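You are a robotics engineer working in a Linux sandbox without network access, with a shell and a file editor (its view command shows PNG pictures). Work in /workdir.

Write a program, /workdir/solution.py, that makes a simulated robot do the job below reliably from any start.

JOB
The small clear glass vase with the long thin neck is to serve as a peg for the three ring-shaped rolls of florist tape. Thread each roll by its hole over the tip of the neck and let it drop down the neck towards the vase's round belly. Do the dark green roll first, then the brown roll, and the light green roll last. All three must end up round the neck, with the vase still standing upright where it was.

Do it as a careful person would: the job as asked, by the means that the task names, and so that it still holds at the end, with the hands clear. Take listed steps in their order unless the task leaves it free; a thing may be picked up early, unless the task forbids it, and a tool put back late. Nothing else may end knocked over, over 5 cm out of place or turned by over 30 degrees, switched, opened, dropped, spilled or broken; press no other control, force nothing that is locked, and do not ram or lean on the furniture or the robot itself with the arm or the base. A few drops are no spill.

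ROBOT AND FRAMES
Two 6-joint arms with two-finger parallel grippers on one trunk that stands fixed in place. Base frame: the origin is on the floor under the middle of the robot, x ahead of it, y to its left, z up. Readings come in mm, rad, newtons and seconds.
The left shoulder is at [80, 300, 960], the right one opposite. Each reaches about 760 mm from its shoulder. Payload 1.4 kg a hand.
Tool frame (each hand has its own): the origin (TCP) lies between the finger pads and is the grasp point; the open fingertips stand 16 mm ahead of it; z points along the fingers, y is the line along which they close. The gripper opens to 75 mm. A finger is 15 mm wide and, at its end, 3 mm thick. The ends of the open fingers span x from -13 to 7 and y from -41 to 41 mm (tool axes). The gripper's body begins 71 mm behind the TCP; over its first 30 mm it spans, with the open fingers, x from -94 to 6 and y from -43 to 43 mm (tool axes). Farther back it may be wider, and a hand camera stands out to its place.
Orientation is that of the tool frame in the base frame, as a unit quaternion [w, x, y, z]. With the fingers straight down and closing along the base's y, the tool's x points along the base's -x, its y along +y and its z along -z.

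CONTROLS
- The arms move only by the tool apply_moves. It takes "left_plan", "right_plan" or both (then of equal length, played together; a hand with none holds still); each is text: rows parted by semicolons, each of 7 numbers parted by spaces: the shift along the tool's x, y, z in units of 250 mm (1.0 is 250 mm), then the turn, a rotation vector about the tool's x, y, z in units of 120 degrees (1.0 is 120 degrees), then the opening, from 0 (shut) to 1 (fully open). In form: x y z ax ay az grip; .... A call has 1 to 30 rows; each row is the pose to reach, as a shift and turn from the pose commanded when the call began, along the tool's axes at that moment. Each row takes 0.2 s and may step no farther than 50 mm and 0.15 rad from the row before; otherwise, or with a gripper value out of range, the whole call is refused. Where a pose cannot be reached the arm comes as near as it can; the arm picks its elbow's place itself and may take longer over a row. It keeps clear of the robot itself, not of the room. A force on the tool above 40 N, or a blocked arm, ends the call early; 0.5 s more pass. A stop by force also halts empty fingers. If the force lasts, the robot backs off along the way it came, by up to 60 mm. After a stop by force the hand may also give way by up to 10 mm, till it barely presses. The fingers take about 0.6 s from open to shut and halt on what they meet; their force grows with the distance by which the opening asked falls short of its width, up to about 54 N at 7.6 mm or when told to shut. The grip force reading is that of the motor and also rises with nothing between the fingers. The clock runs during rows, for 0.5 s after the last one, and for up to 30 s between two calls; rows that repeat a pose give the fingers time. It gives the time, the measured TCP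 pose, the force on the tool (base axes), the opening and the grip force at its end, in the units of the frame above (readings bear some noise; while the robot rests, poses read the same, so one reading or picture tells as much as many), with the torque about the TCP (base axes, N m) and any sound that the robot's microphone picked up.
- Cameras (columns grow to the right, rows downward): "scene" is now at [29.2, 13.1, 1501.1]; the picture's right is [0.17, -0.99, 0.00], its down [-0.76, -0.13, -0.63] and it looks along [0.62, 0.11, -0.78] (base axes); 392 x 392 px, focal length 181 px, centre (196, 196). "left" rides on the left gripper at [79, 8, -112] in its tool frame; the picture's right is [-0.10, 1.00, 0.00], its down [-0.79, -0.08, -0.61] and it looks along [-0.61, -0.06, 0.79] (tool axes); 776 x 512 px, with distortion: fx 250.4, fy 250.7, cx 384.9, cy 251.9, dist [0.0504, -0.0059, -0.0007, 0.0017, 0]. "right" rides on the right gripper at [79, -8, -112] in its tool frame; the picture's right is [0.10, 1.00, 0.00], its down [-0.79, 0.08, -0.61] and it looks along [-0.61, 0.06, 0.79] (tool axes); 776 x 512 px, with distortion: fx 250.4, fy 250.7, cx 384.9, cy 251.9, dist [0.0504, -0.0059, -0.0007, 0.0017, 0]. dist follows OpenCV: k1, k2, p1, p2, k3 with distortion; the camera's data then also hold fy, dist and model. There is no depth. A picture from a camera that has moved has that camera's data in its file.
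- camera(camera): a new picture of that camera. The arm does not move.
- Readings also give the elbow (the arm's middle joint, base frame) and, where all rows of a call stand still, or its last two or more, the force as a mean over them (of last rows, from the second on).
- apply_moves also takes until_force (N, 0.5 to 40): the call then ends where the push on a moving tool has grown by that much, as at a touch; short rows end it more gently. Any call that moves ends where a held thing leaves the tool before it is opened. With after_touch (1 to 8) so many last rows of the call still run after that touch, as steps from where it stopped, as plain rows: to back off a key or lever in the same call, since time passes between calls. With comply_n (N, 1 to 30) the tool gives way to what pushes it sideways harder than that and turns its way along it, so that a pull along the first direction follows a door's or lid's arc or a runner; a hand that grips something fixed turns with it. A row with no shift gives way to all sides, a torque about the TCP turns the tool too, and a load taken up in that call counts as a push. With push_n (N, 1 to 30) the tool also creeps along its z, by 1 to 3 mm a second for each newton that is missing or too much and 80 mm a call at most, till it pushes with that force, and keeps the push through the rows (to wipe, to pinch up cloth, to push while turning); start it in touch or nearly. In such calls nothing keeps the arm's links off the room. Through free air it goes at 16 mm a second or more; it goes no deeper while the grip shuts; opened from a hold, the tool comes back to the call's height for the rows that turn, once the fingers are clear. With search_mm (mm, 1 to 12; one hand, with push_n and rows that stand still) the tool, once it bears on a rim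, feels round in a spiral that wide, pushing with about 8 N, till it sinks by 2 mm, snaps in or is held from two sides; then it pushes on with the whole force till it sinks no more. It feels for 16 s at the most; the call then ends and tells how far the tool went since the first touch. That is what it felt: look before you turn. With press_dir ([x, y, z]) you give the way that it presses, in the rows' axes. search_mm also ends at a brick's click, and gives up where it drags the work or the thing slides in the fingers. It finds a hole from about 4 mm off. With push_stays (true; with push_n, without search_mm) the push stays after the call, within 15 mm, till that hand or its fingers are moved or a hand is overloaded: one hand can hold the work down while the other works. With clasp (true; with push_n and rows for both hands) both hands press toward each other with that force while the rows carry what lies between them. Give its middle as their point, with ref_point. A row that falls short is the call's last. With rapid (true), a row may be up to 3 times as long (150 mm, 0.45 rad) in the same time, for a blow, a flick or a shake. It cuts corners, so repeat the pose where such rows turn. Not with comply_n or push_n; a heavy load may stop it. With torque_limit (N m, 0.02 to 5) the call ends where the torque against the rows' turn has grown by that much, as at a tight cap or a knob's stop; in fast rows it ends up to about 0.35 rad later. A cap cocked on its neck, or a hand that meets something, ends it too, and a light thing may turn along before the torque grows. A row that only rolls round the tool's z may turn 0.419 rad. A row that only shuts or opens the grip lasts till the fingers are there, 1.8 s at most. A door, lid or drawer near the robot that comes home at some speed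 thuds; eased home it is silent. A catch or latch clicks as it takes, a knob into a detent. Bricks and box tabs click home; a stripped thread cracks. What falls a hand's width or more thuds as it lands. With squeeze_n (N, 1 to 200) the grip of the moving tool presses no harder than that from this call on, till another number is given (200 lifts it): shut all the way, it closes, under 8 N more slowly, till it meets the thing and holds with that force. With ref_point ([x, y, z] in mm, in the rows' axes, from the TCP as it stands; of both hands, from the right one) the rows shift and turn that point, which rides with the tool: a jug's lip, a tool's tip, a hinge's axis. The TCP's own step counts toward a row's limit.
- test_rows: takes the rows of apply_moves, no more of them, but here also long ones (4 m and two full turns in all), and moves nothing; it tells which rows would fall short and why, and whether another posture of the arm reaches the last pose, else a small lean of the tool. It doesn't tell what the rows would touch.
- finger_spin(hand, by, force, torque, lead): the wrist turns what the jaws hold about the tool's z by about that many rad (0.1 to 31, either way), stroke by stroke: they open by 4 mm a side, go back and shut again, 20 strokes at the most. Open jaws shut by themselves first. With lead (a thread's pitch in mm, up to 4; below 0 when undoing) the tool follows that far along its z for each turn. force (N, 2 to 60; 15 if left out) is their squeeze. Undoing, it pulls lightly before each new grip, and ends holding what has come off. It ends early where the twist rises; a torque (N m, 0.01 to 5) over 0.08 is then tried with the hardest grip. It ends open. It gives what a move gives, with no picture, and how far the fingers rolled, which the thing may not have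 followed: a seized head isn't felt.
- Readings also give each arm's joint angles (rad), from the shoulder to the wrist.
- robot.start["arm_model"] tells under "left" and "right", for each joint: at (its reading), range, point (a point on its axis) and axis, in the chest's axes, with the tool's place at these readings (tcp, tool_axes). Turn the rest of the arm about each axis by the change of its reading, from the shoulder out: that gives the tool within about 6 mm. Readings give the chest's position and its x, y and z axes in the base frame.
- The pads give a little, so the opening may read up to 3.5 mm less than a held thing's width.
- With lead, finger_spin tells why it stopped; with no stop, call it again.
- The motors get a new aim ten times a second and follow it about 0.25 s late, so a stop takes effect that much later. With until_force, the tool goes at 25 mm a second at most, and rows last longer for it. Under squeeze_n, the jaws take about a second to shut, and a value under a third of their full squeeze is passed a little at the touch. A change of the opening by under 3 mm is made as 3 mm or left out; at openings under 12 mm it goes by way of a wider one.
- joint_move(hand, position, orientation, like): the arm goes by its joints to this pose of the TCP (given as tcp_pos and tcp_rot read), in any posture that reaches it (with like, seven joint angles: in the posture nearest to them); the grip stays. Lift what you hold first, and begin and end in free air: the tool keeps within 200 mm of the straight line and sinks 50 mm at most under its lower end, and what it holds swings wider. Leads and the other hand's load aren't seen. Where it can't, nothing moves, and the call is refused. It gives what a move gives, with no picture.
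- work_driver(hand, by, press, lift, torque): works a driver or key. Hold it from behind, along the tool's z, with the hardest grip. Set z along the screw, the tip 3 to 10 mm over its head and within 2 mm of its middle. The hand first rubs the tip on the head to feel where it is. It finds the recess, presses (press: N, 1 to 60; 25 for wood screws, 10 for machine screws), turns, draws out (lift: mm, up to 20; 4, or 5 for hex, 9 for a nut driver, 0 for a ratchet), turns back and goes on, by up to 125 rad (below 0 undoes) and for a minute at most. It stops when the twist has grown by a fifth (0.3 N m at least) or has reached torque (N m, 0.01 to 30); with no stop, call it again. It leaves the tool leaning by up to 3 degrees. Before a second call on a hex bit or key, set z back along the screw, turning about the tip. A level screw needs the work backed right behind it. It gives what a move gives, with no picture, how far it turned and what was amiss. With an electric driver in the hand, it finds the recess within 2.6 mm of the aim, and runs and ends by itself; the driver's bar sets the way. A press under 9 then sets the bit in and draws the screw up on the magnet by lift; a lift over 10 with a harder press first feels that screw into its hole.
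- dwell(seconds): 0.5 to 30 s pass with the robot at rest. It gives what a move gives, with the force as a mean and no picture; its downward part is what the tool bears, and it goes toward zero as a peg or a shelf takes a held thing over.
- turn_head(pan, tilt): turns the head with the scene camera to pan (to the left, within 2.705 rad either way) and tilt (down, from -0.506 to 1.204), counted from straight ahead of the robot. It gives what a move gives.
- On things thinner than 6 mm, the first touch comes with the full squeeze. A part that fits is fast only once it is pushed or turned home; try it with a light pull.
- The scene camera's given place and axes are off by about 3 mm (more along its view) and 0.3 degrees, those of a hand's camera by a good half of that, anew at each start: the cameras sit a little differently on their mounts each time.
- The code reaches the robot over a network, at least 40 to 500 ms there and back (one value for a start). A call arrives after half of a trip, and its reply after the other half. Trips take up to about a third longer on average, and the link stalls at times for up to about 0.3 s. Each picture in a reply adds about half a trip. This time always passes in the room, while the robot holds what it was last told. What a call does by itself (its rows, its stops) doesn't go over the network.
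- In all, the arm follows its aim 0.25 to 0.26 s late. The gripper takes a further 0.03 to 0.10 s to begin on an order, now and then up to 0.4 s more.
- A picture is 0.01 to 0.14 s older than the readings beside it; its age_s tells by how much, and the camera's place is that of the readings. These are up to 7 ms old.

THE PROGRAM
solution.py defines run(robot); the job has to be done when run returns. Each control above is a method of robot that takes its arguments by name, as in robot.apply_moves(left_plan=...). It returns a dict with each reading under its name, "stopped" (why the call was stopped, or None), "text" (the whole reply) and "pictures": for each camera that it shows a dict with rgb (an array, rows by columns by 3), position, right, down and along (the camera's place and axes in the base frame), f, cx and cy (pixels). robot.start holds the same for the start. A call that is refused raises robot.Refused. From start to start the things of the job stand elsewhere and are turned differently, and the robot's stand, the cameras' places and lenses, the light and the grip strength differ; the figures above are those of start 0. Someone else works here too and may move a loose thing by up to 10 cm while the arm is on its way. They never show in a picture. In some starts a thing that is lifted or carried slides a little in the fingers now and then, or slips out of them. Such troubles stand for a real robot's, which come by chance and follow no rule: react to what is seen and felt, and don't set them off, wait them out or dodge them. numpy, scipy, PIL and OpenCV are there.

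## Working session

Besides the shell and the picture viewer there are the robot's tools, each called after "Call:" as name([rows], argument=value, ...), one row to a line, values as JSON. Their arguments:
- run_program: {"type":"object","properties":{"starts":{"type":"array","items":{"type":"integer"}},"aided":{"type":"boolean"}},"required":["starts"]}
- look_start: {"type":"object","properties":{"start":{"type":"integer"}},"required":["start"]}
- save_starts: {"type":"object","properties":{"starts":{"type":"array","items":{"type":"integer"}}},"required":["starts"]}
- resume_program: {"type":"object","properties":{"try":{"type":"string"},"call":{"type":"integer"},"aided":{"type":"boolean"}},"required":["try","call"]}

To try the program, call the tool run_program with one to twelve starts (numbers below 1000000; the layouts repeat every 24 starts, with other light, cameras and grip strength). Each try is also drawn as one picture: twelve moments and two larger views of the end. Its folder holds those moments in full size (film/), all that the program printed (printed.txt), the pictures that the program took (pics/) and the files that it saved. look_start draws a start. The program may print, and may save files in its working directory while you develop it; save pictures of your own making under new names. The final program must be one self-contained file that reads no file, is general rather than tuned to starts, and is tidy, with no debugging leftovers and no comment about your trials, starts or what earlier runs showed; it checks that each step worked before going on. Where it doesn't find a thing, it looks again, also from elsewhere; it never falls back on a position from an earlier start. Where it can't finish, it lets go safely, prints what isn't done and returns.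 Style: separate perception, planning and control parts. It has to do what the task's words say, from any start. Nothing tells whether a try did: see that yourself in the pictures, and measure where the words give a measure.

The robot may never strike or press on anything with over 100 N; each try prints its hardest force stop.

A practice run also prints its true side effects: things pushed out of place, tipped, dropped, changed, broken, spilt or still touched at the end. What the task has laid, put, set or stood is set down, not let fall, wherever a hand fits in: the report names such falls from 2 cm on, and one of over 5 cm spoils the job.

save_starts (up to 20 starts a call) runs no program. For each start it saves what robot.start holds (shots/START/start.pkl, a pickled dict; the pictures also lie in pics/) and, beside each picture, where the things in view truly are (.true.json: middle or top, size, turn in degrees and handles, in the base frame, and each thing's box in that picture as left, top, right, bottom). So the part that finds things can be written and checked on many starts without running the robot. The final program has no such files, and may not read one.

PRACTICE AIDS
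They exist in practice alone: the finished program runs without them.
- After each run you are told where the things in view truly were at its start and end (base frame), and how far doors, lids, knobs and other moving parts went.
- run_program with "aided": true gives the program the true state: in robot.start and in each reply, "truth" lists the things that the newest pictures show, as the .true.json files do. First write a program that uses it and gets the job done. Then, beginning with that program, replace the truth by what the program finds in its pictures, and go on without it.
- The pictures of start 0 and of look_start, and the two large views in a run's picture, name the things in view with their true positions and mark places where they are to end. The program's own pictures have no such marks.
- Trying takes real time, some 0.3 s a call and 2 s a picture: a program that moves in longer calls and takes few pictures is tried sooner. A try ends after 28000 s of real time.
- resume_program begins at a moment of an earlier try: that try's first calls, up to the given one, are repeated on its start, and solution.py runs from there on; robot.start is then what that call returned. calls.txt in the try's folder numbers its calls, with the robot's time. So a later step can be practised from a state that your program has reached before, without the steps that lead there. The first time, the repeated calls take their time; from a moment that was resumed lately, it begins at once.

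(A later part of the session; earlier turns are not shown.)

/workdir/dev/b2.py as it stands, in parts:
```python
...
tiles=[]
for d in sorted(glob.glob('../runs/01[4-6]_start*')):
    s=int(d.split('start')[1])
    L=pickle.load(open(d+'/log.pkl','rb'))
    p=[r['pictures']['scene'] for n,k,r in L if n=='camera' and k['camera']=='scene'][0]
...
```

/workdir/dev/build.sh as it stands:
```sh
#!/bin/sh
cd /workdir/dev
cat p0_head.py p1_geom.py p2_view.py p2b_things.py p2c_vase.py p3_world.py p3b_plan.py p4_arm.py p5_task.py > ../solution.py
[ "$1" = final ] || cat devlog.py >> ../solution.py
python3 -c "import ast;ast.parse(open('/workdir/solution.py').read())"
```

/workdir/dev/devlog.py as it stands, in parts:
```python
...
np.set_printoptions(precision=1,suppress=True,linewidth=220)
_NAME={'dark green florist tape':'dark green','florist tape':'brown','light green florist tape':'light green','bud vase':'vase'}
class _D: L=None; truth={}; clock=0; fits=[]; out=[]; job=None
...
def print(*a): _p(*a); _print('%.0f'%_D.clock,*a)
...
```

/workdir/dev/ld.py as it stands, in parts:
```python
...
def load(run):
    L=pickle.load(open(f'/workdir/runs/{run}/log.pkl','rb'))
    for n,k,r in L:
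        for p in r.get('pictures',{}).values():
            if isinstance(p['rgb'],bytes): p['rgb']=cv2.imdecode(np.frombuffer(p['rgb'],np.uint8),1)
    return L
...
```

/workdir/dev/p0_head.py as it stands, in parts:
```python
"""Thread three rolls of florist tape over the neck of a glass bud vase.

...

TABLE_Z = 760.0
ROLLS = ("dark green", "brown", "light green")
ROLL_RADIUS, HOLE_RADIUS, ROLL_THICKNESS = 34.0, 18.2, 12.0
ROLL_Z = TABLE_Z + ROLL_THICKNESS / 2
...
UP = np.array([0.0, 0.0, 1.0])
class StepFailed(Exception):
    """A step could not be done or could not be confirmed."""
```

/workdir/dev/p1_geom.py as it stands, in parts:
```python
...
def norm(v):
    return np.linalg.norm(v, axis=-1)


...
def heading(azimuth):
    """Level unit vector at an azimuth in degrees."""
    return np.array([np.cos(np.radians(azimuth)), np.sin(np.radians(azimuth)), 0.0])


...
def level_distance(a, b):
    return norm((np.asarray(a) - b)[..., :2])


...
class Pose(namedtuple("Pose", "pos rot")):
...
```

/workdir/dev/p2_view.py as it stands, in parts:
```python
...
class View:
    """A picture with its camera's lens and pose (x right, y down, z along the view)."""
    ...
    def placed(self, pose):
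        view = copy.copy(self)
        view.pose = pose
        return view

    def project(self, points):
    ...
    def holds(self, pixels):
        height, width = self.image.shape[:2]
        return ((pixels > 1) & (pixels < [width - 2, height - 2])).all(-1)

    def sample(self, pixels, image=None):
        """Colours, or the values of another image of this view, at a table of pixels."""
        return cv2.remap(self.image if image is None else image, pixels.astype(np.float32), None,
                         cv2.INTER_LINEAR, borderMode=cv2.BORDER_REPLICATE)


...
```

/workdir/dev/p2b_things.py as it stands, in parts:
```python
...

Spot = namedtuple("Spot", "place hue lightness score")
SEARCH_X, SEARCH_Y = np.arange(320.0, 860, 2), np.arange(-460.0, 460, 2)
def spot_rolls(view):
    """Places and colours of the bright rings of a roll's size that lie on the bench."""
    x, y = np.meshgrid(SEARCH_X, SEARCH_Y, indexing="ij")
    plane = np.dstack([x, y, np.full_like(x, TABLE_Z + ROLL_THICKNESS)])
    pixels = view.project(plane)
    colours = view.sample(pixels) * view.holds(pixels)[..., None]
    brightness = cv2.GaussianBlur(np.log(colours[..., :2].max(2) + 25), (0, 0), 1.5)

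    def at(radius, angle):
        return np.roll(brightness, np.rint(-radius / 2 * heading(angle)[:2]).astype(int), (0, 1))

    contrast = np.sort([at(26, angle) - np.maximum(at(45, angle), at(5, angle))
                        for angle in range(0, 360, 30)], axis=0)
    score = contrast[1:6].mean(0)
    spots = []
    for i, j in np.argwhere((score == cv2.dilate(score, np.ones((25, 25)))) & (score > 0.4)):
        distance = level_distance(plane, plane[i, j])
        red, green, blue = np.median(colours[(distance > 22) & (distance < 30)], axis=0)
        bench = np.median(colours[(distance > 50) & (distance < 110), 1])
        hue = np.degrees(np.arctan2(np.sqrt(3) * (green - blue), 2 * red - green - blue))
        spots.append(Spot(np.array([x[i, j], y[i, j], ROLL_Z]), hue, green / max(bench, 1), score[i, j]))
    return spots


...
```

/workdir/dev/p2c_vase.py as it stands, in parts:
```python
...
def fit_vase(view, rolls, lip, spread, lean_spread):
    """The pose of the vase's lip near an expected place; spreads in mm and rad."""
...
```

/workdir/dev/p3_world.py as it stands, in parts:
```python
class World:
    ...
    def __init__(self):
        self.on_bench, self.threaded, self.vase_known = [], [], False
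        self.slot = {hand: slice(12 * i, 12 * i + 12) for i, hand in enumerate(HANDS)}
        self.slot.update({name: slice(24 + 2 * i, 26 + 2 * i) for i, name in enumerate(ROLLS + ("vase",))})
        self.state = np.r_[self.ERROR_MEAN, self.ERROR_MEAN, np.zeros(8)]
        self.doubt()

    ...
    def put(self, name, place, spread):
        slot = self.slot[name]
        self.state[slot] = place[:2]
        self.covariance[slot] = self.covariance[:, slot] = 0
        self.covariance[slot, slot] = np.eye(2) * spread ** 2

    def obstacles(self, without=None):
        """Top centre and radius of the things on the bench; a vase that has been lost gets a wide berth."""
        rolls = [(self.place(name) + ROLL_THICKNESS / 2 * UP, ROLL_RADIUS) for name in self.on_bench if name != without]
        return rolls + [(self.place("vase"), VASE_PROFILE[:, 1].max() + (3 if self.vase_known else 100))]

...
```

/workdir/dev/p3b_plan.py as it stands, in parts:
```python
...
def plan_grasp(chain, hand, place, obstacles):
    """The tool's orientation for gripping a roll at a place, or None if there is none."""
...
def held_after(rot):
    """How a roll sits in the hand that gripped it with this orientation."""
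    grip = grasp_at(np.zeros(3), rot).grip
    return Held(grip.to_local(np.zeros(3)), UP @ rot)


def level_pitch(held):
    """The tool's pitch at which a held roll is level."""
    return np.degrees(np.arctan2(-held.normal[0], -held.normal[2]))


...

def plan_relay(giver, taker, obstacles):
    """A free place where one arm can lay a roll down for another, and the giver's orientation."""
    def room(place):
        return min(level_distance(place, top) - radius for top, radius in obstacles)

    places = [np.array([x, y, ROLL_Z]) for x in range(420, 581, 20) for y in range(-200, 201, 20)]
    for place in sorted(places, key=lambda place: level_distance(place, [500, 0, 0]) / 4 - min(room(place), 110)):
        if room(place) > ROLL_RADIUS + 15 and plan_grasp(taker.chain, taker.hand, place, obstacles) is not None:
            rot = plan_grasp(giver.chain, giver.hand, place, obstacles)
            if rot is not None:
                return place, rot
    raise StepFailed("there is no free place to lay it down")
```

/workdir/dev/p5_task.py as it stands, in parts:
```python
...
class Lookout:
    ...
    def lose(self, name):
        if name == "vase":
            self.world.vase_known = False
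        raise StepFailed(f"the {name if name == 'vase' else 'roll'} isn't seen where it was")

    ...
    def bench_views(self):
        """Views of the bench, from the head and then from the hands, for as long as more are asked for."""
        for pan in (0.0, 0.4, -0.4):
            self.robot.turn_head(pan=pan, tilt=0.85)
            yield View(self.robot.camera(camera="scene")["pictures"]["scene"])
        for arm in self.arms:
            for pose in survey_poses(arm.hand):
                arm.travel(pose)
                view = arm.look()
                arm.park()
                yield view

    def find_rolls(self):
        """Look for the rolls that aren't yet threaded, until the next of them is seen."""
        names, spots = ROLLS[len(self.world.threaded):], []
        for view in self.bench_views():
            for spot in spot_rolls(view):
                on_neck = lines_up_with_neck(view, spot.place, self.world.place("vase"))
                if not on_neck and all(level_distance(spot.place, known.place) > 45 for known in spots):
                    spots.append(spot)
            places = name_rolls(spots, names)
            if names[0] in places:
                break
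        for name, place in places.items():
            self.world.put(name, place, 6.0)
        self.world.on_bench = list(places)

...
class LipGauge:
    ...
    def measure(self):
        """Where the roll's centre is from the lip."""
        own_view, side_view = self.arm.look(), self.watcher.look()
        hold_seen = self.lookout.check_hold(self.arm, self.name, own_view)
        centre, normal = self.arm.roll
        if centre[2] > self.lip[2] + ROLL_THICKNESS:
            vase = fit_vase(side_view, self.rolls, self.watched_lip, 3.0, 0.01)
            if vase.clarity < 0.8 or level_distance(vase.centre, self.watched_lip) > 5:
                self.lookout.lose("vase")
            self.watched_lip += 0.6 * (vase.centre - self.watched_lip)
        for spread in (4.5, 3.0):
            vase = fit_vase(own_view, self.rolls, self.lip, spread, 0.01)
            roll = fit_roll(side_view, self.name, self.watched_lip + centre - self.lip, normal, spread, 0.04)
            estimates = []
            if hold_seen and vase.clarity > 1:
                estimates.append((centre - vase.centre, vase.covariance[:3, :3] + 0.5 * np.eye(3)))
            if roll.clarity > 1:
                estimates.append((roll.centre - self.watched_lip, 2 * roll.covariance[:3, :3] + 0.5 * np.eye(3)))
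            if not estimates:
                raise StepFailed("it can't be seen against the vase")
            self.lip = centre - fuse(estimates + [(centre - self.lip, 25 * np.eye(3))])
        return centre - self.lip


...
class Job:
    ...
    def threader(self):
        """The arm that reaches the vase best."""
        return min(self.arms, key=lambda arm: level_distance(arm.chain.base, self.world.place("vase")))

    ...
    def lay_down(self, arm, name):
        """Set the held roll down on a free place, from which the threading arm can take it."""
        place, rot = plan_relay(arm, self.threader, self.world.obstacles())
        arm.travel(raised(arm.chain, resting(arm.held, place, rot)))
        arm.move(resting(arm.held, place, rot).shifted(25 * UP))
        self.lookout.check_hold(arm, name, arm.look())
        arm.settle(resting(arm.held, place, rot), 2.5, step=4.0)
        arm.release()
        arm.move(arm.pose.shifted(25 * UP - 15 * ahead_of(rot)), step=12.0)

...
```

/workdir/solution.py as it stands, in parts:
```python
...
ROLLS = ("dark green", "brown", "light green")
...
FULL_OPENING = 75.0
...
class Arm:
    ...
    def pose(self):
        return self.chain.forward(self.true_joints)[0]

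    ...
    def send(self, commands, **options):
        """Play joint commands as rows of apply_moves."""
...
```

```bash
cd /workdir/dev; python3 - <<'E'
s=open('p2b_things.py').read()
old=s[s.index('Spot = namedtuple'):s.index('    brightness = cv2.GaussianBlur(np.log(colours[..., :2]')]
new='''def from_above(view, height):
    """A 2 mm grid of places at a height over the bench, and their colours (black where out of view)."""
    x, y = np.meshgrid(np.arange(300.0, 860, 2), np.arange(-460.0, 460, 2), indexing="ij")
    plane = np.dstack([x, y, np.full_like(x, TABLE_Z + height)])
    pixels = view.project(plane)
    return plane, view.sample(pixels) * view.holds(pixels)[..., None]


def bare_places(view):
    """Places where a roll can be laid, each with its distance from the bench's edge and from other things."""
    plane, colours = from_above(view, 0)
    levels = cv2.GaussianBlur(np.log(colours + 10), (0, 0), 2)
    oddness = levels - np.median(levels[level_distance(plane, BENCH_MIDDLE) < 150], axis=0)
    bare = (np.ptp(oddness, axis=2) < 0.25) & (abs(oddness.mean(2)) < 0.6)
    room = 2 * cv2.distanceTransform(np.pad(bare, 1).astype(np.uint8), cv2.DIST_L2, 5)[1:-1:10, 1:-1:10]
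    roomy = room > ROLL_RADIUS + 20
    return list(zip(plane[::10, ::10][roomy] + ROLL_THICKNESS / 2 * UP, room[roomy]))


Spot = namedtuple("Spot", "place hue lightness score")


def spot_rolls(view):
    """Places and colours of the bright rings of a roll's size that lie on the bench."""
    plane, colours = from_above(view, ROLL_THICKNESS)
'''
s=s.replace(old,new)
s=s.replace("Spot(np.array([x[i, j], y[i, j], ROLL_Z]), hue,","Spot(np.r_[plane[i, j, :2], ROLL_Z], hue,")
open('p2b_things.py','w').write(s)

s=open('p0_head.py').read()
s=s.replace("TABLE_Z = 760.0\n","TABLE_Z = 760.0\nBENCH_MIDDLE = np.array([540.0, 0.0, TABLE_Z])      # of the part that both arms reach\n")
open('p0_head.py','w').write(s)

s=open('p3b_plan.py').read()
old=s[s.index('def plan_relay'):]
new='''def plan_relay(giver, taker, bare, obstacles):
    """A bare place where one arm can lay a roll down for another, and the giver's orientation."""
    for place, _ in sorted(bare, key=lambda spot: level_distance(spot[0], BENCH_MIDDLE) / 4 - min(spot[1], 80)):
        free = all(level_distance(place, top) > radius + ROLL_RADIUS + 15 for top, radius in obstacles)
        if free and plan_grasp(taker.chain, taker.hand, place, obstacles) is not None:
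            rot = plan_grasp(giver.chain, giver.hand, place, obstacles)
            if rot is not None:
                return place, rot
    raise StepFailed("there is no free place to lay it down")


'''
s=s.replace(old,new)
open('p3b_plan.py','w').write(s)

s=open('p3_world.py').read()
s=s.replace("self.on_bench, self.threaded, self.vase_known = [], [], False","self.on_bench, self.threaded, self.bare, self.vase_known = [], [], [], False")
open('p3_world.py','w').write(s)

s=open('p5_task.py').read()
s=s.replace("plan_relay(arm, self.threader, self.world.obstacles())","plan_relay(arm, self.threader, self.world.bare, self.world.obstacles())")
s=s.replace('''        for view in self.bench_views():
            for spot in spot_rolls(view):
''','''        for number, view in enumerate(self.bench_views()):
            if number == 0:
                self.world.bare = bare_places(view)
            for spot in spot_rolls(view):
''')
s=s.replace('''        """Look for the rolls that aren't yet threaded, until the next of them is seen."""''','''        """Look for bare places, and for the rolls that aren't yet threaded until the next of them is seen."""''')
open('p5_task.py','w').write(s)
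E
./build.sh
cat > b3.py <<'E'
import pickle,glob,sys,numpy as np,cv2,time
src=''.join(open(f).read() for f in 'p0_head.py p1_geom.py p2_view.py p2b_things.py p2c_vase.py p3_world.py p3b_plan.py p4_arm.py p5_task.py'.split())
exec(src)
runs={}
for d in sorted(glob.glob('../runs/01[4-6]_start*')+glob.glob('../runs/012_start*')):
    s=int(d.split('start')[1]); runs[s%24]=d
N={'dark green florist tape':'dark green','florist tape':'brown','light green florist tape':'light green','bud vase':'vase'}
class R: pass
def dec(p):
    p=dict(p); p['rgb']=cv2.imdecode(np.frombuffer(p['rgb'],np.uint8),1); return p
for l in range(24):
    L=pickle.load(open(runs[l]+'/log.pkl','rb'))
    st=dict(L[0][2]); st['pictures']={k:dec(p) for k,p in st['pictures'].items()}
    r=R(); r.start=st; job=Job(r); w=job.world
    i=[i for i,(n,k,r) in enumerate(L) if n=='camera' and k['camera']=='scene'][0]
    v=View(dec(L[i][2]['pictures']['scene']))
    for t in L[i][2]['truth']+st['truth']:
        if t['name'] in N: w.put(N[t['name']],np.array(t['centre'],float),1)
    w.vase_known=True; w.bare=bare_places(v); w.on_bench=['brown','light green']
    out=[]
    for g in job.arms:
        t0=time.time()
        try:
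            p,rot=plan_relay(g,job.threader,w.bare,w.obstacles())
            tr=plan_grasp(job.threader.chain,job.threader.hand,p,w.obstacles())
            out.append('%s %s room %d giver %d taker %d %.1fs'%(g.hand,p[:2],[b[1] for b in w.bare if (b[0]==p).all()][0],level_pitch(held_after(rot))+.5,level_pitch(held_after(tr))+.5,time.time()-t0))
        except StepFailed as e: out.append(str(e))
    print(l,'minx',min(b[0][0] for b in w.bare),len(w.bare),job.threader.hand,out)
E
python3 b3.py
```

```text
0 minx 400.0 506 right ['left [540.  40.] room 82 giver 50 taker 50 0.1s', 'right [540.  40.] room 82 giver 50 taker 50 0.1s']
1 minx 420.0 432 left ['left [620.   0.] room 74 giver 50 taker 50 0.1s', 'right [620.   0.] room 74 giver 50 taker 50 0.1s']
2 minx 420.0 448 left ['left [540. 100.] room 81 giver 50 taker 50 0.0s', 'right [540. 100.] room 81 giver 50 taker 50 0.0s']
3 minx 420.0 407 right ['left [520. -40.] room 77 giver 50 taker 50 0.1s', 'right [520. -40.] room 77 giver 50 taker 50 0.1s']
4 minx 460.0 418 left ['left [540. -20.] room 79 giver 50 taker 50 0.0s', 'right [540. -20.] room 79 giver 50 taker 50 0.0s']
5 minx 460.0 377 left ['left [480. 140.] room 79 giver 50 taker 50 0.0s', 'right [480. 140.] room 79 giver 50 taker 50 0.0s']
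6 minx 460.0 407 left ['left [600.  40.] room 88 giver 50 taker 50 0.0s', 'right [600.  40.] room 88 giver 50 taker 50 0.0s']
7 minx 460.0 396 right ['left [480.   0.] room 80 giver 50 taker 50 0.0s', 'right [480.   0.] room 80 giver 50 taker 50 0.0s']
8 minx 460.0 439 right ['left [480. 120.] room 76 giver 50 taker 50 2.3s', 'right [640. -80.] room 78 giver 50 taker 50 0.0s']
9 minx 400.0 448 left ['left [540. -80.] room 84 giver 50 taker 50 0.0s', 'right [540. -80.] room 84 giver 50 taker 50 0.0s']
10 minx 500.0 413 left ['left [ 540. -160.] room 81 giver 50 taker 50 0.0s', 'right [ 540. -160.] room 81 giver 50 taker 50 0.0s']
11 minx 500.0 334 right ['left [520. 100.] room 72 giver 50 taker 50 0.4s', 'right [ 620. -100.] room 82 giver 50 taker 50 0.0s']
12 minx 460.0 383 right ['left [480. 100.] room 74 giver 50 taker 50 0.0s', 'right [480. 100.] room 74 giver 50 taker 50 0.0s']
13 minx 460.0 445 right ['left [580. 100.] room 87 giver 50 taker 50 0.1s', 'right [580. 100.] room 87 giver 50 taker 50 0.1s']
14 minx 520.0 421 left ['left [620.   0.] room 90 giver 50 taker 50 0.1s', 'right [620.   0.] room 90 giver 50 taker 50 0.1s']
15 minx 420.0 503 left ['left [540.  40.] room 76 giver 50 taker 50 0.0s', 'right [540.  40.] room 76 giver 50 taker 50 0.0s']
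16 minx 400.0 390 right ['left [540. -20.] room 91 giver 50 taker 50 0.0s', 'right [540. -20.] room 91 giver 50 taker 50 0.0s']
17 minx 460.0 434 right ['left [500.  80.] room 80 giver 50 taker 50 0.0s', 'right [500.  80.] room 80 giver 50 taker 50 0.0s']
18 minx 460.0 375 right ['left [540. 140.] room 80 giver 50 taker 50 0.4s', 'right [540. 140.] room 80 giver 50 taker 50 0.4s']
19 minx 500.0 392 left ['left [580.   0.] room 80 giver 50 taker 50 0.0s', 'right [580.   0.] room 80 giver 50 taker 50 0.0s']
20 minx 460.0 441 right ['left [520. -20.] room 58 giver 50 taker 50 0.0s', 'right [520. -20.] room 58 giver 50 taker 50 0.0s']
21 minx 400.0 403 right ['left [480.  60.] room 81 giver 50 taker 50 0.0s', 'right [480.  60.] room 81 giver 50 taker 50 0.0s']
22 minx 460.0 437 right ['left [500.  80.] room 94 giver 50 taker 50 0.0s', 'right [500.  80.] room 94 giver 50 taker 50 0.0s']
23 minx 460.0 397 left ['left [620. -20.] room 77 giver 50 taker 50 0.3s', 'right [620. -20.] room 77 giver 50 taker 50 0.2s']
```

```bash
cd /workdir/dev; cat > moved.py <<'E'
import pickle,glob,sys,numpy as np
for d in sorted(glob.glob('../runs/%s*'%sys.argv[1])):
    try: L=pickle.load(open(d+'/log.pkl','rb'))
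    except Exception: continue
    last={};ev=[];names=set()
    for i,(n,k,r) in enumerate(L):
        seen={}
        for t in r.get('truth',[]): seen.setdefault(t['name'],[]).append(np.array(t['centre'],float))
        for nm,cs in seen.items():
            names.add(nm)
            if len(cs)>1 or nm=='crepe petal': continue
            c=cs[0]
            if nm in last:
                p=last[nm]
                if 'tape' in nm:
                    if p[2]<768 and c[2]<768 and np.linalg.norm(c-p)>6: ev.append((i,nm,p,c))
                elif np.linalg.norm(c-p)>1.5: ev.append((i,nm,p,c))
            last[nm]=c
        if 'heard' in r.get('text',''): ev.append((i,[l for l in r['text'].split('\n') if 'heard' in l]))
    print(d[8:],ev)
print(names)
E
python3 moved.py 01[2-6]
```

```text
012_start200 []
012_start201 []
012_start202 []
012_start203 []
012_start204 []
012_start205 [(127, 'bud vase', array([730., -83., 835.]), array([734., -81., 836.])), (128, 'bud vase', array([734., -81., 836.]), array([730., -83., 835.]))]
012_start206 []
012_start207 []
014_start205 []
014_start208 []
014_start209 []
014_start210 []
014_start211 []
014_start212 []
014_start213 [(153, 'bud vase', array([665., -85., 835.]), array([667., -84., 836.])), (160, 'bud vase', array([667., -84., 836.]), array([665., -85., 835.])), (389, 'bud vase', array([665., -85., 835.]), array([667., -84., 836.])), (391, 'bud vase', array([668., -84., 836.]), array([670., -83., 836.])), (403, 'bud vase', array([669., -83., 836.]), array([666., -84., 835.])), (415, 'bud vase', array([666., -84., 835.]), array([670., -83., 836.])), (423, 'bud vase', array([668., -83., 836.]), array([666., -84., 835.]))]
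014_start214 []
014_start215 []
014_start216 []
014_start217 []
014_start218 []
015_start205 []
015_start211 []
015_start213 []
015_start214 []
016_start219 []
016_start220 []
016_start221 []
016_start222 []
016_start223 []
016_start224 []
016_start225 []
016_start226 []
016_start227 []
016_start228 []
016_start229 []
016_start230 [(47, ['heard: thud'])]
{'pink paper flower', 'magenta paper flower', 'glue gun trigger', 'glue gun cord', 'wire stand', 'pliers handle', 'paper bud', 'florist tape', 'crepe petal', 'glue gun', 'dark green florist tape', 'bamboo skewer', 'glue gun switch', 'long-nose pliers', 'light green florist tape', 'bud vase'}
```

```bash
cd /workdir/dev; cat > b4.py <<'E'
import pickle,glob,sys,numpy as np,cv2,time
src=''.join(open(f).read() for f in 'p0_head.py p1_geom.py p2_view.py p2b_things.py p2c_vase.py'.split())
exec(src)
np.set_printoptions(precision=1,suppress=True)
def dec(p):
    p=dict(p); p['rgb']=cv2.imdecode(np.frombuffer(p['rgb'],np.uint8),1); return p
rows=[];neg=[]
rng=np.random.default_rng(0)
for d in sorted(glob.glob('../runs/01[56]_start*')):
    L=pickle.load(open(d+'/log.pkl','rb')); F=pickle.load(open(d+'/fits.pkl','rb'))
    lastv=None;done=set()
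    for f in F:
        if f['who']=='measure' and f['name']=='vase' and f['args'][2]==3.0 and (lastv is None or True):
            pass
    for j,f in enumerate(F):
        if f['who']=='measure' and f['name']!='vase' and f['idx'] not in done:
            done.add(f['idx'])
            same=[g for g in F[:j] if g['name']=='vase' and g['cam']==f['cam'] and g['who'] in('measure',)]
            g=same[-1]
            if g['idx']==f['idx']: continue
            v=View(dec(L[f['idx']][2]['pictures'][f['cam']])).placed(Pose(*f['pose']))
            lip=g['args'][1]+0.6*(g['res'][0]-g['args'][1])
            r=fit_vase(v,g['args'][0],lip,3.0,0.01)
            rows.append((r.clarity,level_distance(r.centre,lip),g['res'][3]))
            for m in (12,25,60):
                l2=lip+m*heading(rng.uniform(0,360))
                r2=fit_vase(v,g['args'][0],l2,3.0,0.01); neg.append((m,r2.clarity,level_distance(r2.centre,l2)))
rows=np.array(rows); neg=np.array(neg)
np.set_printoptions(precision=2)
print(len(rows),np.percentile(rows,[0,5,50,95,100],axis=0))
for m in (12,25,60):
    n=neg[neg[:,0]==m]; print(m,np.percentile(n[:,1],[50,90,100]),'pass',((n[:,1]>0.8)&(n[:,2]<5)).mean())
E
python3 b4.py
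```

```text
45 [[1.   0.65 1.57]
 [1.11 0.76 1.64]
 [1.43 1.58 1.95]
 [1.74 3.89 2.22]
 [1.84 3.98 2.31]]
12 [1.02 1.53 1.77] pass 0.35555555555555557
25 [-0.01  0.23  0.78] pass 0.0
60 [0.02 0.38 0.8 ] pass 0.0
```

```bash
cd /workdir/dev; python3 - <<'E'
s=open('p5_task.py').read()
old=s[s.index("        if centre[2] > self.lip[2] + ROLL_THICKNESS:"):s.index("        for spread in (4.5, 3.0):")]
new='''        vase = fit_vase(side_view, self.rolls, self.watched_lip, 3.0, 0.01)
        if vase.clarity < 0.8 or level_distance(vase.centre, self.watched_lip) > 6.5:
            self.lookout.lose("vase")
        if centre[2] > self.lip[2] + ROLL_THICKNESS:        # the roll doesn't hide the lip
            self.watched_lip += 0.6 * (vase.centre - self.watched_lip)
'''
s=s.replace(old,new)
open('p5_task.py','w').write(s)
E
cat > faults.py <<'E'

class _F: rng=None; plan={}
def _shift(w,name,m):
    d=m*heading(_F.rng.uniform(0,360)); w.state[w.slot[name]]+=d[:2]; print('FAULT',name,'belief shifted',d[:2]); return d
def _due(name,kind):
    if _F.plan.get(name)==kind: del _F.plan[name]; return True
def _mag(): return _F.rng.choice([12,25,45,70,95])
_cg=Job.choose_grasp
def _cg2(s,name):
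    if _due(name,'roll1'): _shift(s.world,name,_mag())
    return _cg(s,name)
Job.choose_grasp=_cg2
_th=Job.thread
def _th2(s,arm,name):
    if _due(name,'vase1'): _shift(s.world,'vase',_mag())
    if _due(name,'drop'):
        print('FAULT drop from',arm.pose.pos); o=arm.opening; arm.opening=FULL_OPENING; arm.send([arm.command]*3); arm.opening=o
    return _th(s,arm,name)
Job.thread=_th2
_pl=Job.pass_lip
def _pl2(s,arm,gauge,lane):
    if _due(gauge.name,'vase2'):
        d=_shift(s.world,'vase',_mag()); gauge.lip=gauge.lip+d; gauge.watched_lip=gauge.watched_lip+d
    return _pl(s,arm,gauge,lane)
Job.pass_lip=_pl2
_cf=Lookout.confirm
def _cf2(s,arm,name):
    r=_cf(s,arm,name)
    if name!='vase' and _due(name,'roll2'): r=r+_shift(s.world,name,_mag())
    return r
Lookout.confirm=_cf2
_run2=run
def run(robot):
    _F.rng=np.random.default_rng(int(abs(sum(robot.start['left_tcp_pos'])+sum(robot.start['right_wrist_force']))*100))
    _F.plan=dict(zip(ROLLS,_F.rng.permutation(['roll1','roll2','vase1','vase2','drop'])))
    _run2(robot)
E
./build.sh; cat faults.py >> ../solution.py
```

```text
(no output)
```

Call:
run_program(starts=[230,231,232,233,234,235,236,237], aided=true)

```text
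start 230: the program ran to its end; ended at 479 s after 226 calls; force stops 0; side effects: none; picture: runs/017_start230/film.png
truly, at the start (base frame, mm): dark green florist tape middle [589.0, -178.0, 766.0], turned 128.0 degrees; bud vase middle [737.0, 104.0, 835.0], turned -118.0 degrees; florist tape middle [490.0, -53.0, 766.0], turned -101.0 degrees; light green florist tape middle [499.0, 103.0, 766.0], turned 111.0 degrees
truly, at the end (base frame, mm): dark green florist tape middle [737.0, 104.0, 836.0], turned 152.0 degrees; bud vase middle [737.0, 104.0, 835.0], turned -118.0 degrees; florist tape middle [738.0, 102.0, 848.0], turned -78.0 degrees; light green florist tape middle [741.0, 103.0, 860.0], turned 119.0 degrees
truly, parts that move: glue gun switch turns from -12 (shut) to 12 (open) degrees: -12 at the start, -12 to -12 on the way, -12 at the end; glue gun trigger turns from 0 (shut) to 18 (open) degrees: -0 at the start, -0 to -0 on the way, -0 at the end; wire stand turns from 0 (shut) to 95 (open) degrees: 0.1 at the start, 0.1 to 0.1 on the way, 0.1 at the end; pliers handle turns from 0 (shut) to 24 (open) degrees: 12 at the start, 12 to 12 on the way, 12 at the end
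84 FAULT dark green belief shifted [8.6 8.4]
219 FAULT drop from [492.  -52.8 977.4]
229 Trouble with the brown roll: it has left the fingers.
336 FAULT vase belief shifted [-54.5  43.9]
341 Trouble with the light green roll: the vase isn't seen where it was.
479 All three rolls are round the vase's neck.

start 231: the program ran to its end; ended at 525 s after 232 calls; force stops 0; side effects: none; picture: runs/017_start231/film.png
truly, at the start (base frame, mm): dark green florist tape middle [463.0, -55.0, 766.0], turned -122.0 degrees; bud vase middle [643.0, 54.0, 835.0], turned 168.0 degrees; florist tape middle [384.0, 69.0, 766.0], turned 21.0 degrees; light green florist tape middle [490.0, 157.0, 766.0], turned -38.0 degrees
truly, at the end (base frame, mm): dark green florist tape middle [643.0, 54.0, 836.0], turned -132.0 degrees; bud vase middle [643.0, 54.0, 835.0], turned 168.0 degrees; florist tape middle [644.0, 52.0, 848.0], turned 45.0 degrees; light green florist tape middle [644.0, 55.0, 860.0], turned -35.0 degrees; crepe petal middle [654.0, 512.0, 761.0], its own corners [[641.0, 487.0, 762.0], [677.0, 504.0, 762.0], [660.0, 536.0, 762.0], [626.0, 515.0, 762.0]], 100% lying open; crepe petal middle [678.0, 442.0, 762.0], its own corners [[658.0, 422.0, 762.0], [698.0, 428.0, 761.0], [691.0, 462.0, 761.0], [652.0, 453.0, 762.0]], 100% lying open; crepe petal middle [667.0, 382.0, 761.0], its own corners [[641.0, 370.0, 762.0], [681.0, 361.0, 762.0], [687.0, 397.0, 762.0], [646.0, 402.0, 761.0]], 100% lying open; crepe petal middle [692.0, 577.0, 761.0], its own corners [[667.0, 564.0, 762.0], [707.0, 558.0, 762.0], [711.0, 592.0, 762.0], [670.0, 595.0, 761.0]], 100% lying open
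truly, parts that move: glue gun trigger turns from 0 (shut) to 18 (open) degrees: -0 at the start, -0 to -0 on the way, -0 at the end; glue gun switch turns from -12 (shut) to 12 (open) degrees: -12 at the start, -12 to -12 on the way, -12 at the end; wire stand turns from 0 (shut) to 95 (open) degrees: 0.1 at the start, 0.1 to 0.1 on the way, 0.1 at the end; pliers handle turns from 0 (shut) to 24 (open) degrees: 12 at the start, 12 to 12 on the way, 12 at the end
93 FAULT dark green belief shifted [-14.5 -20.3]
100 Trouble with the dark green roll: the roll isn't seen where it was.
212 FAULT vase belief shifted [-19.3 -15.9]
217 Trouble with the brown roll: the vase isn't seen where it was.
379 FAULT vase belief shifted [25.1 91.6]
388 Trouble with the light green roll: the vase isn't seen where it was.
524 All three rolls are round the vase's neck.

start 232: the program ran to its end; ended at 449 s after 216 calls; force stops 0; side effects: none; picture: runs/017_start232/film.png
truly, at the start (base frame, mm): dark green florist tape middle [452.0, -154.0, 766.0], turned 108.0 degrees; bud vase middle [631.0, -17.0, 835.0], turned -136.0 degrees; florist tape middle [397.0, 32.0, 766.0], turned 43.0 degrees; light green florist tape middle [522.0, 111.0, 766.0], turned -141.0 degrees
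truly, at the end (base frame, mm): dark green florist tape middle [630.0, -17.0, 837.0], turned 111.0 degrees; bud vase middle [631.0, -17.0, 835.0], turned -136.0 degrees; florist tape middle [630.0, -18.0, 849.0], turned 21.0 degrees; light green florist tape middle [629.0, -22.0, 861.0], turned 163.0 degrees; crepe petal middle [654.0, 412.0, 761.0], its own corners [[641.0, 387.0, 762.0], [677.0, 404.0, 762.0], [660.0, 436.0, 762.0], [626.0, 415.0, 762.0]], 100% lying open; crepe petal middle [692.0, 477.0, 761.0], its own corners [[667.0, 464.0, 762.0], [707.0, 458.0, 762.0], [711.0, 492.0, 762.0], [670.0, 495.0, 761.0]], 100% lying open; crepe petal middle [678.0, 342.0, 762.0], its own corners [[658.0, 322.0, 762.0], [698.0, 328.0, 761.0], [691.0, 362.0, 761.0], [652.0, 353.0, 762.0]], 100% lying open; glue gun cord middle [718.0, -524.0, 768.0]
truly, parts that move: glue gun trigger turns from 0 (shut) to 18 (open) degrees: -0 at the start, -0 to -0 on the way, -0 at the end; wire stand turns from 0 (shut) to 95 (open) degrees: 0.1 at the start, 0.1 to 0.1 on the way, 0.1 at the end; glue gun switch turns from -12 (shut) to 12 (open) degrees: -12 at the start, -12 to -12 on the way, -12 at the end
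84 FAULT dark green belief shifted [ 29.2 -90.4]
90 Trouble with the dark green roll: the roll isn't seen where it was.
184 FAULT drop from [390.9  30.  979. ]
194 Trouble with the brown roll: it has left the fingers.
304 FAULT vase belief shifted [-76.2 -56.7]
314 Trouble with the light green roll: the vase isn't seen where it was.
449 All three rolls are round the vase's neck.

start 233: the program ran to its end; ended at 570 s after 244 calls; force stops 0; side effects: none; picture: runs/017_start233/film.png
truly, at the start (base frame, mm): dark green florist tape middle [606.0, -57.0, 766.0], turned -106.0 degrees; bud vase middle [731.0, -71.0, 835.0], turned 160.0 degrees; florist tape middle [487.0, -43.0, 766.0], turned -106.0 degrees; light green florist tape middle [628.0, 33.0, 766.0], turned 0.0 degrees
truly, at the end (base frame, mm): dark green florist tape middle [731.0, -71.0, 836.0], turned 10.0 degrees; bud vase middle [731.0, -71.0, 835.0], turned 160.0 degrees; florist tape middle [733.0, -71.0, 848.0], turned -119.0 degrees; light green florist tape middle [732.0, -70.0, 860.0], turned -12.0 degrees; crepe petal middle [704.0, 412.0, 761.0], its own corners [[691.0, 387.0, 762.0], [727.0, 404.0, 762.0], [710.0, 436.0, 762.0], [676.0, 415.0, 762.0]], 100% lying open
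truly, parts that move: glue gun trigger turns from 0 (shut) to 18 (open) degrees: -0 at the start, -0 to -0 on the way, -0 at the end; glue gun switch turns from -12 (shut) to 12 (open) degrees: -12 at the start, -12 to -12 on the way, -12 at the end; wire stand turns from 0 (shut) to 95 (open) degrees: 0.1 at the start, 0.1 to 0.1 on the way, 0.1 at the end; pliers handle turns from 0 (shut) to 24 (open) degrees: 12 at the start, 12 to 12 on the way, 12 at the end
116 FAULT drop from [597.6 -62.4 976.1]
126 Trouble with the dark green roll: it has left the fingers.
219 FAULT brown belief shifted [85.1 42.3]
227 Trouble with the brown roll: the roll isn't seen where it was.
347 FAULT vase belief shifted [ 90.3 -29.6]
347 Trouble with the light green roll: held like this, it can't be brought over the vase.
413 Trouble with the light green roll: the vase isn't seen where it was.
570 All three rolls are round the vase's neck.

start 234: the program ran to its end; ended at 408 s after 198 calls; force stops 0; side effects: none; picture: runs/017_start234/film.png
truly, at the start (base frame, mm): dark green florist tape middle [603.0, -202.0, 766.0], turned -10.0 degrees; bud vase middle [672.0, -95.0, 835.0], turned -7.0 degrees; florist tape middle [471.0, -151.0, 766.0], turned 80.0 degrees; light green florist tape middle [525.0, 17.0, 766.0], turned 52.0 degrees
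truly, at the end (base frame, mm): dark green florist tape middle [672.0, -96.0, 837.0], turned 1.0 degrees; bud vase middle [672.0, -95.0, 835.0], turned -7.0 degrees; florist tape middle [672.0, -95.0, 849.0], turned 78.0 degrees; light green florist tape middle [673.0, -97.0, 861.0], turned 35.0 degrees; crepe petal middle [704.0, 412.0, 761.0], its own corners [[691.0, 387.0, 762.0], [727.0, 404.0, 762.0], [710.0, 435.0, 762.0], [676.0, 415.0, 762.0]], 100% lying open
truly, parts that move: glue gun trigger turns from 0 (shut) to 18 (open) degrees: -0 at the start, -0 to -0 on the way, -0 at the end; glue gun switch turns from -12 (shut) to 12 (open) degrees: -12 at the start, -12 to -12 on the way, -12 at the end; wire stand turns from 0 (shut) to 95 (open) degrees: 0.1 at the start, 0.1 to 0.1 on the way, 0.1 at the end; pliers handle turns from 0 (shut) to 24 (open) degrees: 12 at the start, 12 to 12 on the way, 12 at the end
100 FAULT vase belief shifted [-24.7  -3.8]
107 Trouble with the dark green roll: the vase isn't seen where it was.
260 FAULT drop from [ 459.3 -153.   979.1]
270 Trouble with the brown roll: it has left the fingers.
353 FAULT light green belief shifted [-11.6   3.1]
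408 All three rolls are round the vase's neck.

start 235: the program ran to its end; ended at 716 s after 305 calls; force stops 0; side effects: none; picture: runs/017_start235/film.png
truly, at the start (base frame, mm): dark green florist tape middle [645.0, -159.0, 766.0], turned -62.0 degrees; bud vase middle [753.0, 50.0, 835.0], turned -43.0 degrees; florist tape middle [509.0, -103.0, 766.0], turned 1.0 degrees; light green florist tape middle [587.0, 123.0, 766.0], turned -90.0 degrees
truly, at the end (base frame, mm): dark green florist tape middle [753.0, 50.0, 836.0], turned -44.0 degrees; bud vase middle [753.0, 50.0, 835.0], turned -43.0 degrees; florist tape middle [756.0, 47.0, 848.0], turned 23.0 degrees; light green florist tape middle [754.0, 50.0, 860.0], turned -97.0 degrees
truly, parts that move: glue gun switch turns from -12 (shut) to 12 (open) degrees: -12 at the start, -12 to -12 on the way, -12 at the end; glue gun trigger turns from 0 (shut) to 18 (open) degrees: -0 at the start, -0 to -0 on the way, -0 at the end; wire stand turns from 0 (shut) to 95 (open) degrees: 0.1 at the start, 0.1 to 0.1 on the way, 0.1 at the end; pliers handle turns from 0 (shut) to 24 (open) degrees: 12 at the start, 12 to 12 on the way, 12 at the end
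166 FAULT vase belief shifted [-3.2 24.8]
178 Trouble with the dark green roll: the vase isn't seen where it was.
364 FAULT brown belief shifted [  2.4 -24.9]
366 Trouble with the brown roll: the roll isn't seen where it was.
433 Trouble with the brown roll: it can't be seen against the vase.
553 FAULT vase belief shifted [-15.4 -19.7]
562 Trouble with the light green roll: the vase isn't seen where it was.
716 All three rolls are round the vase's neck.

start 236: the program ran to its end; ended at 326 s after 158 calls; force stops 0; side effects: none; picture: runs/017_start236/film.png
truly, at the start (base frame, mm): dark green florist tape middle [561.0, -116.0, 766.0], turned 104.0 degrees; bud vase middle [741.0, -20.0, 835.0], turned -129.0 degrees; florist tape middle [455.0, 52.0, 766.0], turned 54.0 degrees; light green florist tape middle [580.0, 65.0, 766.0], turned 25.0 degrees
truly, at the end (base frame, mm): dark green florist tape middle [741.0, -19.0, 837.0], turned 111.0 degrees; bud vase middle [741.0, -20.0, 835.0], turned -129.0 degrees; florist tape middle [746.0, -16.0, 848.0], turned 42.0 degrees; light green florist tape middle [742.0, -20.0, 861.0], turned 12.0 degrees; crepe petal middle [704.0, 462.0, 761.0], its own corners [[691.0, 437.0, 762.0], [727.0, 454.0, 762.0], [710.0, 486.0, 762.0], [676.0, 465.0, 762.0]], 100% lying open
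truly, parts that move: glue gun trigger turns from 0 (shut) to 18 (open) degrees: -0 at the start, -0 to -0 on the way, -0 at the end; wire stand turns from 0 (shut) to 95 (open) degrees: 0.1 at the start, 0.1 to 0.1 on the way, 0.1 at the end; glue gun switch turns from -12 (shut) to 12 (open) degrees: -12 at the start, -12 to -12 on the way, -12 at the end; pliers handle turns from 0 (shut) to 24 (open) degrees: 12 at the start, 12 to 12 on the way, 12 at the end
95 FAULT dark green belief shifted [ 8.8 -8.2]
156 FAULT brown belief shifted [-26.3 -64.9]
164 Trouble with the brown roll: the roll isn't seen where it was.
268 FAULT vase belief shifted [ 1.1 12. ]
326 All three rolls are round the vase's neck.

start 237: the program ran to its end; ended at 402 s after 195 calls; force stops 0; side effects: none; picture: runs/017_start237/film.png
truly, at the start (base frame, mm): dark green florist tape middle [511.0, -175.0, 766.0], turned 61.0 degrees; bud vase middle [665.0, -85.0, 835.0], turned -170.0 degrees; florist tape middle [561.0, -27.0, 766.0], turned 14.0 degrees; light green florist tape middle [578.0, 170.0, 766.0], turned 118.0 degrees
truly, at the end (base frame, mm): dark green florist tape middle [665.0, -85.0, 836.0], turned 70.0 degrees; bud vase middle [665.0, -85.0, 835.0], turned -170.0 degrees; florist tape middle [666.0, -85.0, 848.0], turned 9.0 degrees; light green florist tape middle [669.0, -84.0, 860.0], turned 104.0 degrees; crepe petal middle [654.0, 462.0, 761.0], its own corners [[641.0, 437.0, 762.0], [677.0, 454.0, 762.0], [660.0, 486.0, 762.0], [626.0, 465.0, 762.0]], 100% lying open; crepe petal middle [678.0, 392.0, 762.0], its own corners [[658.0, 372.0, 762.0], [698.0, 378.0, 761.0], [691.0, 412.0, 761.0], [652.0, 403.0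, 762.0]], 100% lying open; crepe petal middle [692.0, 527.0, 761.0], its own corners [[667.0, 514.0, 762.0], [707.0, 508.0, 762.0], [711.0, 542.0, 762.0], [670.0, 545.0, 761.0]], 100% lying open; crepe petal middle [667.0, 332.0, 761.0], its own corners [[641.0, 320.0, 762.0], [681.0, 311.0, 762.0], [687.0, 347.0, 762.0], [646.0, 352.0, 761.0]], 100% lying open
truly, parts that move: glue gun trigger turns from 0 (shut) to 18 (open) degrees: -0 at the start, -0 to -0 on the way, -0 at the end; wire stand turns from 0 (shut) to 95 (open) degrees: 0.1 at the start, 0.1 to 0.1 on the way, 0.1 at the end; glue gun switch turns from -12 (shut) to 12 (open) degrees: -12 at the start, -12 to -12 on the way, -12 at the end; pliers handle turns from 0 (shut) to 24 (open) degrees: 12 at the start, 12 to 12 on the way, 12 at the end
100 FAULT drop from [ 510.  -172.7  979.2]
110 Trouble with the dark green roll: it has left the fingers.
200 FAULT vase belief shifted [20.1 92.9]
208 Trouble with the brown roll: the vase isn't seen where it was.
343 FAULT light green belief shifted [-9.  -7.9]
402 All three rolls are round the vase's neck.
```

```bash
cd /workdir/dev; python3 moved.py 017; awk '$1>395 && $1<434' ../runs/017_start235/trace.txt | cut -c1-170
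```

```text
017_start230 [(105, ['heard: thud'])]
017_start231 []
017_start232 [(88, ['heard: thud'])]
017_start233 []
017_start234 [(112, ['heard: thud'])]
017_start235 []
017_start236 []
017_start237 [(43, ['heard: thud'])]
{'light green florist tape', 'glue gun', 'glue gun switch', 'glue gun trigger', 'glue gun cord', 'magenta paper flower', 'bud vase', 'bamboo skewer', 'crepe petal', 'long-nose pliers', 'paper bud', 'wire stand', 'dark green florist tape', 'pliers handle', 'pink paper flower', 'florist tape'}
395.7 grip left 64.8 call 163
397.5 check_hold True 95 clar 2.77 [7.2 0.1 9.6] pitch 50.5 ny 0.5
410.8 check_hold True 98 clar 2.77 [7.7 0.2 9.6] pitch 51.4 ny 0.5
410.8   fit 99 sight left vase clar 2.01 d [-0.2  1.9 -1.4] n [ 0.3 -0.1] err [-7.6 10.3 -1.4]
410.8   fit 100 sight right vase clar 2.12 d [-0.5  0.2 -0.1] n [-0.2 -0.3] err [-8.   9.1 -0.1]
417.3 settle left miss [-0.   0.4 -1.6] [0.2 0.4 0.1] F [-10.8, 3.4, -0.4] elbow 0.70 call 173
417.3 check_hold True 103 clar 3.09 [7.4 0.1 9.8] pitch 51.5 ny 0.4
417.3   fit 104 measure right vase clar 2.08 d [ 0.3 -0.4  0.1] n [ 0.1 -0.2] err [-7.7  8.7  0. ]
417.3   fit 105 measure left vase clar 2.15 d [-1.  -3.6 11.1] n [-0.1  0.1] err [-8.7  6.6  9.9]
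417.3   fit 106 measure right brown clar 2.58 d [0.7 0.7 0.2] n [-14.3   7. ] err [-9.   6.4  0.6]
417.3   fit 107 measure left vase clar 2.21 d [0.9 0.2 4.9] n [-0.2 -0. ] err [-9.7  7.   9.9]
417.3   fit 108 measure right brown clar 2.58 d [-1.1 -1.1  6.2] n [-14.1   7.1] err [-7.7  8.1  0.4]
417.3 measure [-3.7  6.5 18.2] true [-5.  6. 24.] tilt 16
426.0 settle left miss [-0.8 -0.1 -1.6] [-0.1  0.3 -0. ] F [0.5, -1.1, 1.1] elbow 0.72 call 180
426.0 check_hold True 111 clar 3.13 [7.4 0.1 9.8] pitch 51.4 ny 0.4
426.0   fit 112 measure right vase clar 2.10 d [ 0.2 -0.7  0.1] n [ 0.1 -0. ] err [-7.6  8.1  0.1]
426.0   fit 113 measure left vase clar 2.09 d [ 1.3  0.1 11.1] n [-0.2 -0.1] err [-9.4  6.7 16.1]
426.0   fit 114 measure right brown clar 2.66 d [-0.5  0.1  5.9] n [-14.3   7.1] err [-7.   8.   0.3]
426.0   fit 115 measure left vase clar 2.07 d [1.1 0.9 7.6] n [-0.2 -0.2] err [-10.    6.8  16.1]
426.0   fit 116 measure right brown clar 1.80 d [ 2.1 -0.1  1.5] n [-14.8   6.3] err [-4.1  8.4 -7.5]
426.0 measure [-6.1  2.  17.4] true [-9.  3. 30.] tilt 16
429.3 settle left miss [-0.3 -0.8  4.2] [-0.2  0.1 -0. ] F [-8.3, 3.3, -0.1] elbow 0.70 call 183
429.3 check_hold True 119 clar 3.15 [7.4 0.  9.8] pitch 51.4 ny 0.4
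429.3   fit 120 measure right vase clar 2.14 d [-0.1 -1.3  1.4] n [0.5 0.1] err [-7.8  7.1  1.4]
429.3   fit 121 measure left vase clar 0.93 d [ 0.6  0.4 -0.2] n [0.1 0.2] err [-11.8   7.4  11.8]
429.3   fit 122 measure right brown clar 0.75 d [-8.7  0.9 -3. ] n [-16.9   3.1] err [-13.7   8.1 -15.7]
432.6 Trouble with the brown roll: it can't be seen against the vase.
```

```bash
cd /workdir/dev; cat stats.py; python3 stats.py 01[5-7]_; awk '$1>92 && $1<125' ../runs/017_start236/trace.txt | cut -c1-170
```

```text
import sys,glob,pickle,re,numpy as np,collections
S=collections.defaultdict(list)
for pat in sys.argv[1:]:
  for d in sorted(glob.glob('/workdir/runs/'+pat+'*')):
    F=pickle.load(open(d+'/fits.pkl','rb'))
    for i,f in enumerate(F):
        if f['who'] in('<lambda>',): continue
        k=(f['who'],'vase%d'%f['args'][0] if f['name']=='vase' else 'roll')
        S[k].append((f['res'][3],d.split('/')[-1]+':%d'%i))
for k in sorted(S):
    v=sorted(S[k]); a=np.array([x[0] for x in v])
    print(k,len(a),np.percentile(a,[0,5,25,50,100]).round(2),[x[1] for x in v[:3]])
('check_hold', 'roll') 1194 [1.99 2.27 2.6  2.82 3.25] ['015_start211:30', '015_start211:29', '015_start211:31']
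('is_on_neck', 'roll') 87 [0.1  0.17 2.44 2.8  3.45] ['016_start230:79', '016_start230:35', '016_start230:39']
('is_on_neck', 'vase1') 41 [1.53 1.67 1.9  2.04 2.21] ['015_start214:67', '016_start219:59', '015_start213:60']
('is_on_neck', 'vase2') 23 [1.56 1.7  1.74 1.92 2.12] ['015_start214:102', '016_start225:86', '017_start231:117']
('is_on_neck', 'vase3') 23 [1.56 1.7  1.81 1.9  2.13] ['015_start214:153', '017_start231:167', '016_start225:113']
('measure', 'roll') 405 [0.75 1.92 2.33 2.54 3.02] ['017_start235:122', '016_start219:93', '016_start219:91']
('measure', 'vase0') 178 [0.34 1.44 1.83 2.05 2.53] ['017_start235:47', '016_start223:49', '016_start223:47']
('measure', 'vase1') 195 [0.31 0.83 1.7  1.96 2.54] ['017_start231:77', '017_start235:148', '017_start235:150']
('measure', 'vase2') 193 [0.1  0.69 1.57 1.78 2.26] ['017_start230:119', '016_start223:103', '016_start223:101']
('sight', 'roll') 509 [0.02 1.59 2.39 2.75 3.5 ] ['017_start232:26', '016_start226:17', '017_start233:68']
('sight', 'vase0') 105 [0.77 1.82 1.98 2.13 2.41] ['017_start234:34', '016_start219:35', '017_start234:49']
('sight', 'vase1') 55 [0.08 1.74 1.83 1.94 2.18] ['017_start237:69', '015_start214:78', '016_start221:63']
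('sight', 'vase2') 64 [0.11 0.43 1.8  1.92 2.19] ['017_start233:126', '017_start232:120', '017_start231:127']
95.4   fit 26 sight right dark green clar 2.60 d [-8.1 -0.5  1.4] n [0.1 0.3] err [-1.1 -0.5  1.4]
95.4 FAULT dark green belief shifted [ 8.8 -8.2]
98.2 settle right miss [-1.4 -0.3 -1.4] [ 0.   0.5 -0.2] F [-3.3, -0.6, 2.7] elbow 2.00 call 34
98.2   fit 27 sight right dark green clar 2.11 d [-8.   5.9 -0. ] n [0. 0.] err [ 2.  -1.9 -0. ]
101.2 settle right miss [ 1.2 -0.8  0.3] [ 0.2 -0.2 -0.1] F [0.3, -0.5, -2.0] elbow 2.02 call 37
101.2   fit 28 sight right dark green clar 2.15 d [-4.2  3.6  0.5] n [-0.1  0.2] err [ 3.  -1.4  0.5]
104.1 settle right miss [ 0.8 -0.6  0.4] [ 0.1 -0.3 -0.3] F [-3.5, -1.7, 1.7] elbow 1.88 call 39
106.5 grip right 66.5 call 40
108.2 check_hold True 31 clar 2.59 [6.4 0.1 9.9] pitch 50.6 ny 0.2
121.5 check_hold True 34 clar 2.73 [ 5.3 -0.  11.6] pitch 49.7 ny 0.7
121.5   fit 35 sight right vase clar 2.09 d [ 0.9 -1.9  0. ] n [ 0.4 -0.3] err [ 1.4 -2.5  0. ]
121.5   fit 36 sight left vase clar 2.32 d [-0.1 -0.5  0.1] n [0.4 0.7] err [ 0.4 -1.9  0.1]
```

```bash
cd /workdir/dev; python3 ov.py 017_start235:105,113,104,106 015_start211:93,85; cat ov.py
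```

```text
from lib import *
import sys
def getfits(run): return load(run),pickle.load(open(f'/workdir/runs/{run}/fits.pkl','rb'))
def viewof(L,f): return View(L[f['idx']][2]['pictures'][f['cam']]).placed(Pose(*f['pose']))
def tile(L,f,label='',size=380):
    v=viewof(L,f); r=Sighting(*f['res'])
    if f['name']=='vase': P=r.centre+(vase_edges(r.centre-150*UP,v.pose.pos,f['args'][0])[0]-r.centre)@leaning(UP,r.normal[:2]).T
    else: P=r.centre+roll_edges(r.normal,v.pose.pos-r.centre)[0][::2]
    px=v.project(P); q=px[v.holds(px)] if v.holds(px).any() else px; c=((q.min(0)+q.max(0))/2).astype(int); h=int(min(300,max(50,(q.max(0)-q.min(0)).max()*0.6))); c=np.clip(c,0,[776,512])
    im=zoom(v.image.astype(np.uint8),c[0]-h,c[1]-h,2*h,2*h,size/2/h,0.7); im=cv2.resize(im,(size,size)); dots(im,px,(255,255,0),size/2/h,c-h)
    im=im[::-1,::-1].copy(); cv2.putText(im,'%s %s %s %.2f'%(label,f['cam'],f['name'],r.clarity),(3,15),0,0.5,(0,255,255),1); return im
if __name__=='__main__':
    tiles=[]
    for arg in sys.argv[1:]:
        run,ids=arg.split(':'); L,F=getfits(run); tiles+=[tile(L,F[int(i)],i) for i in ids.split(',')]
    grid(tiles,4,'/tmp/a.png')
```

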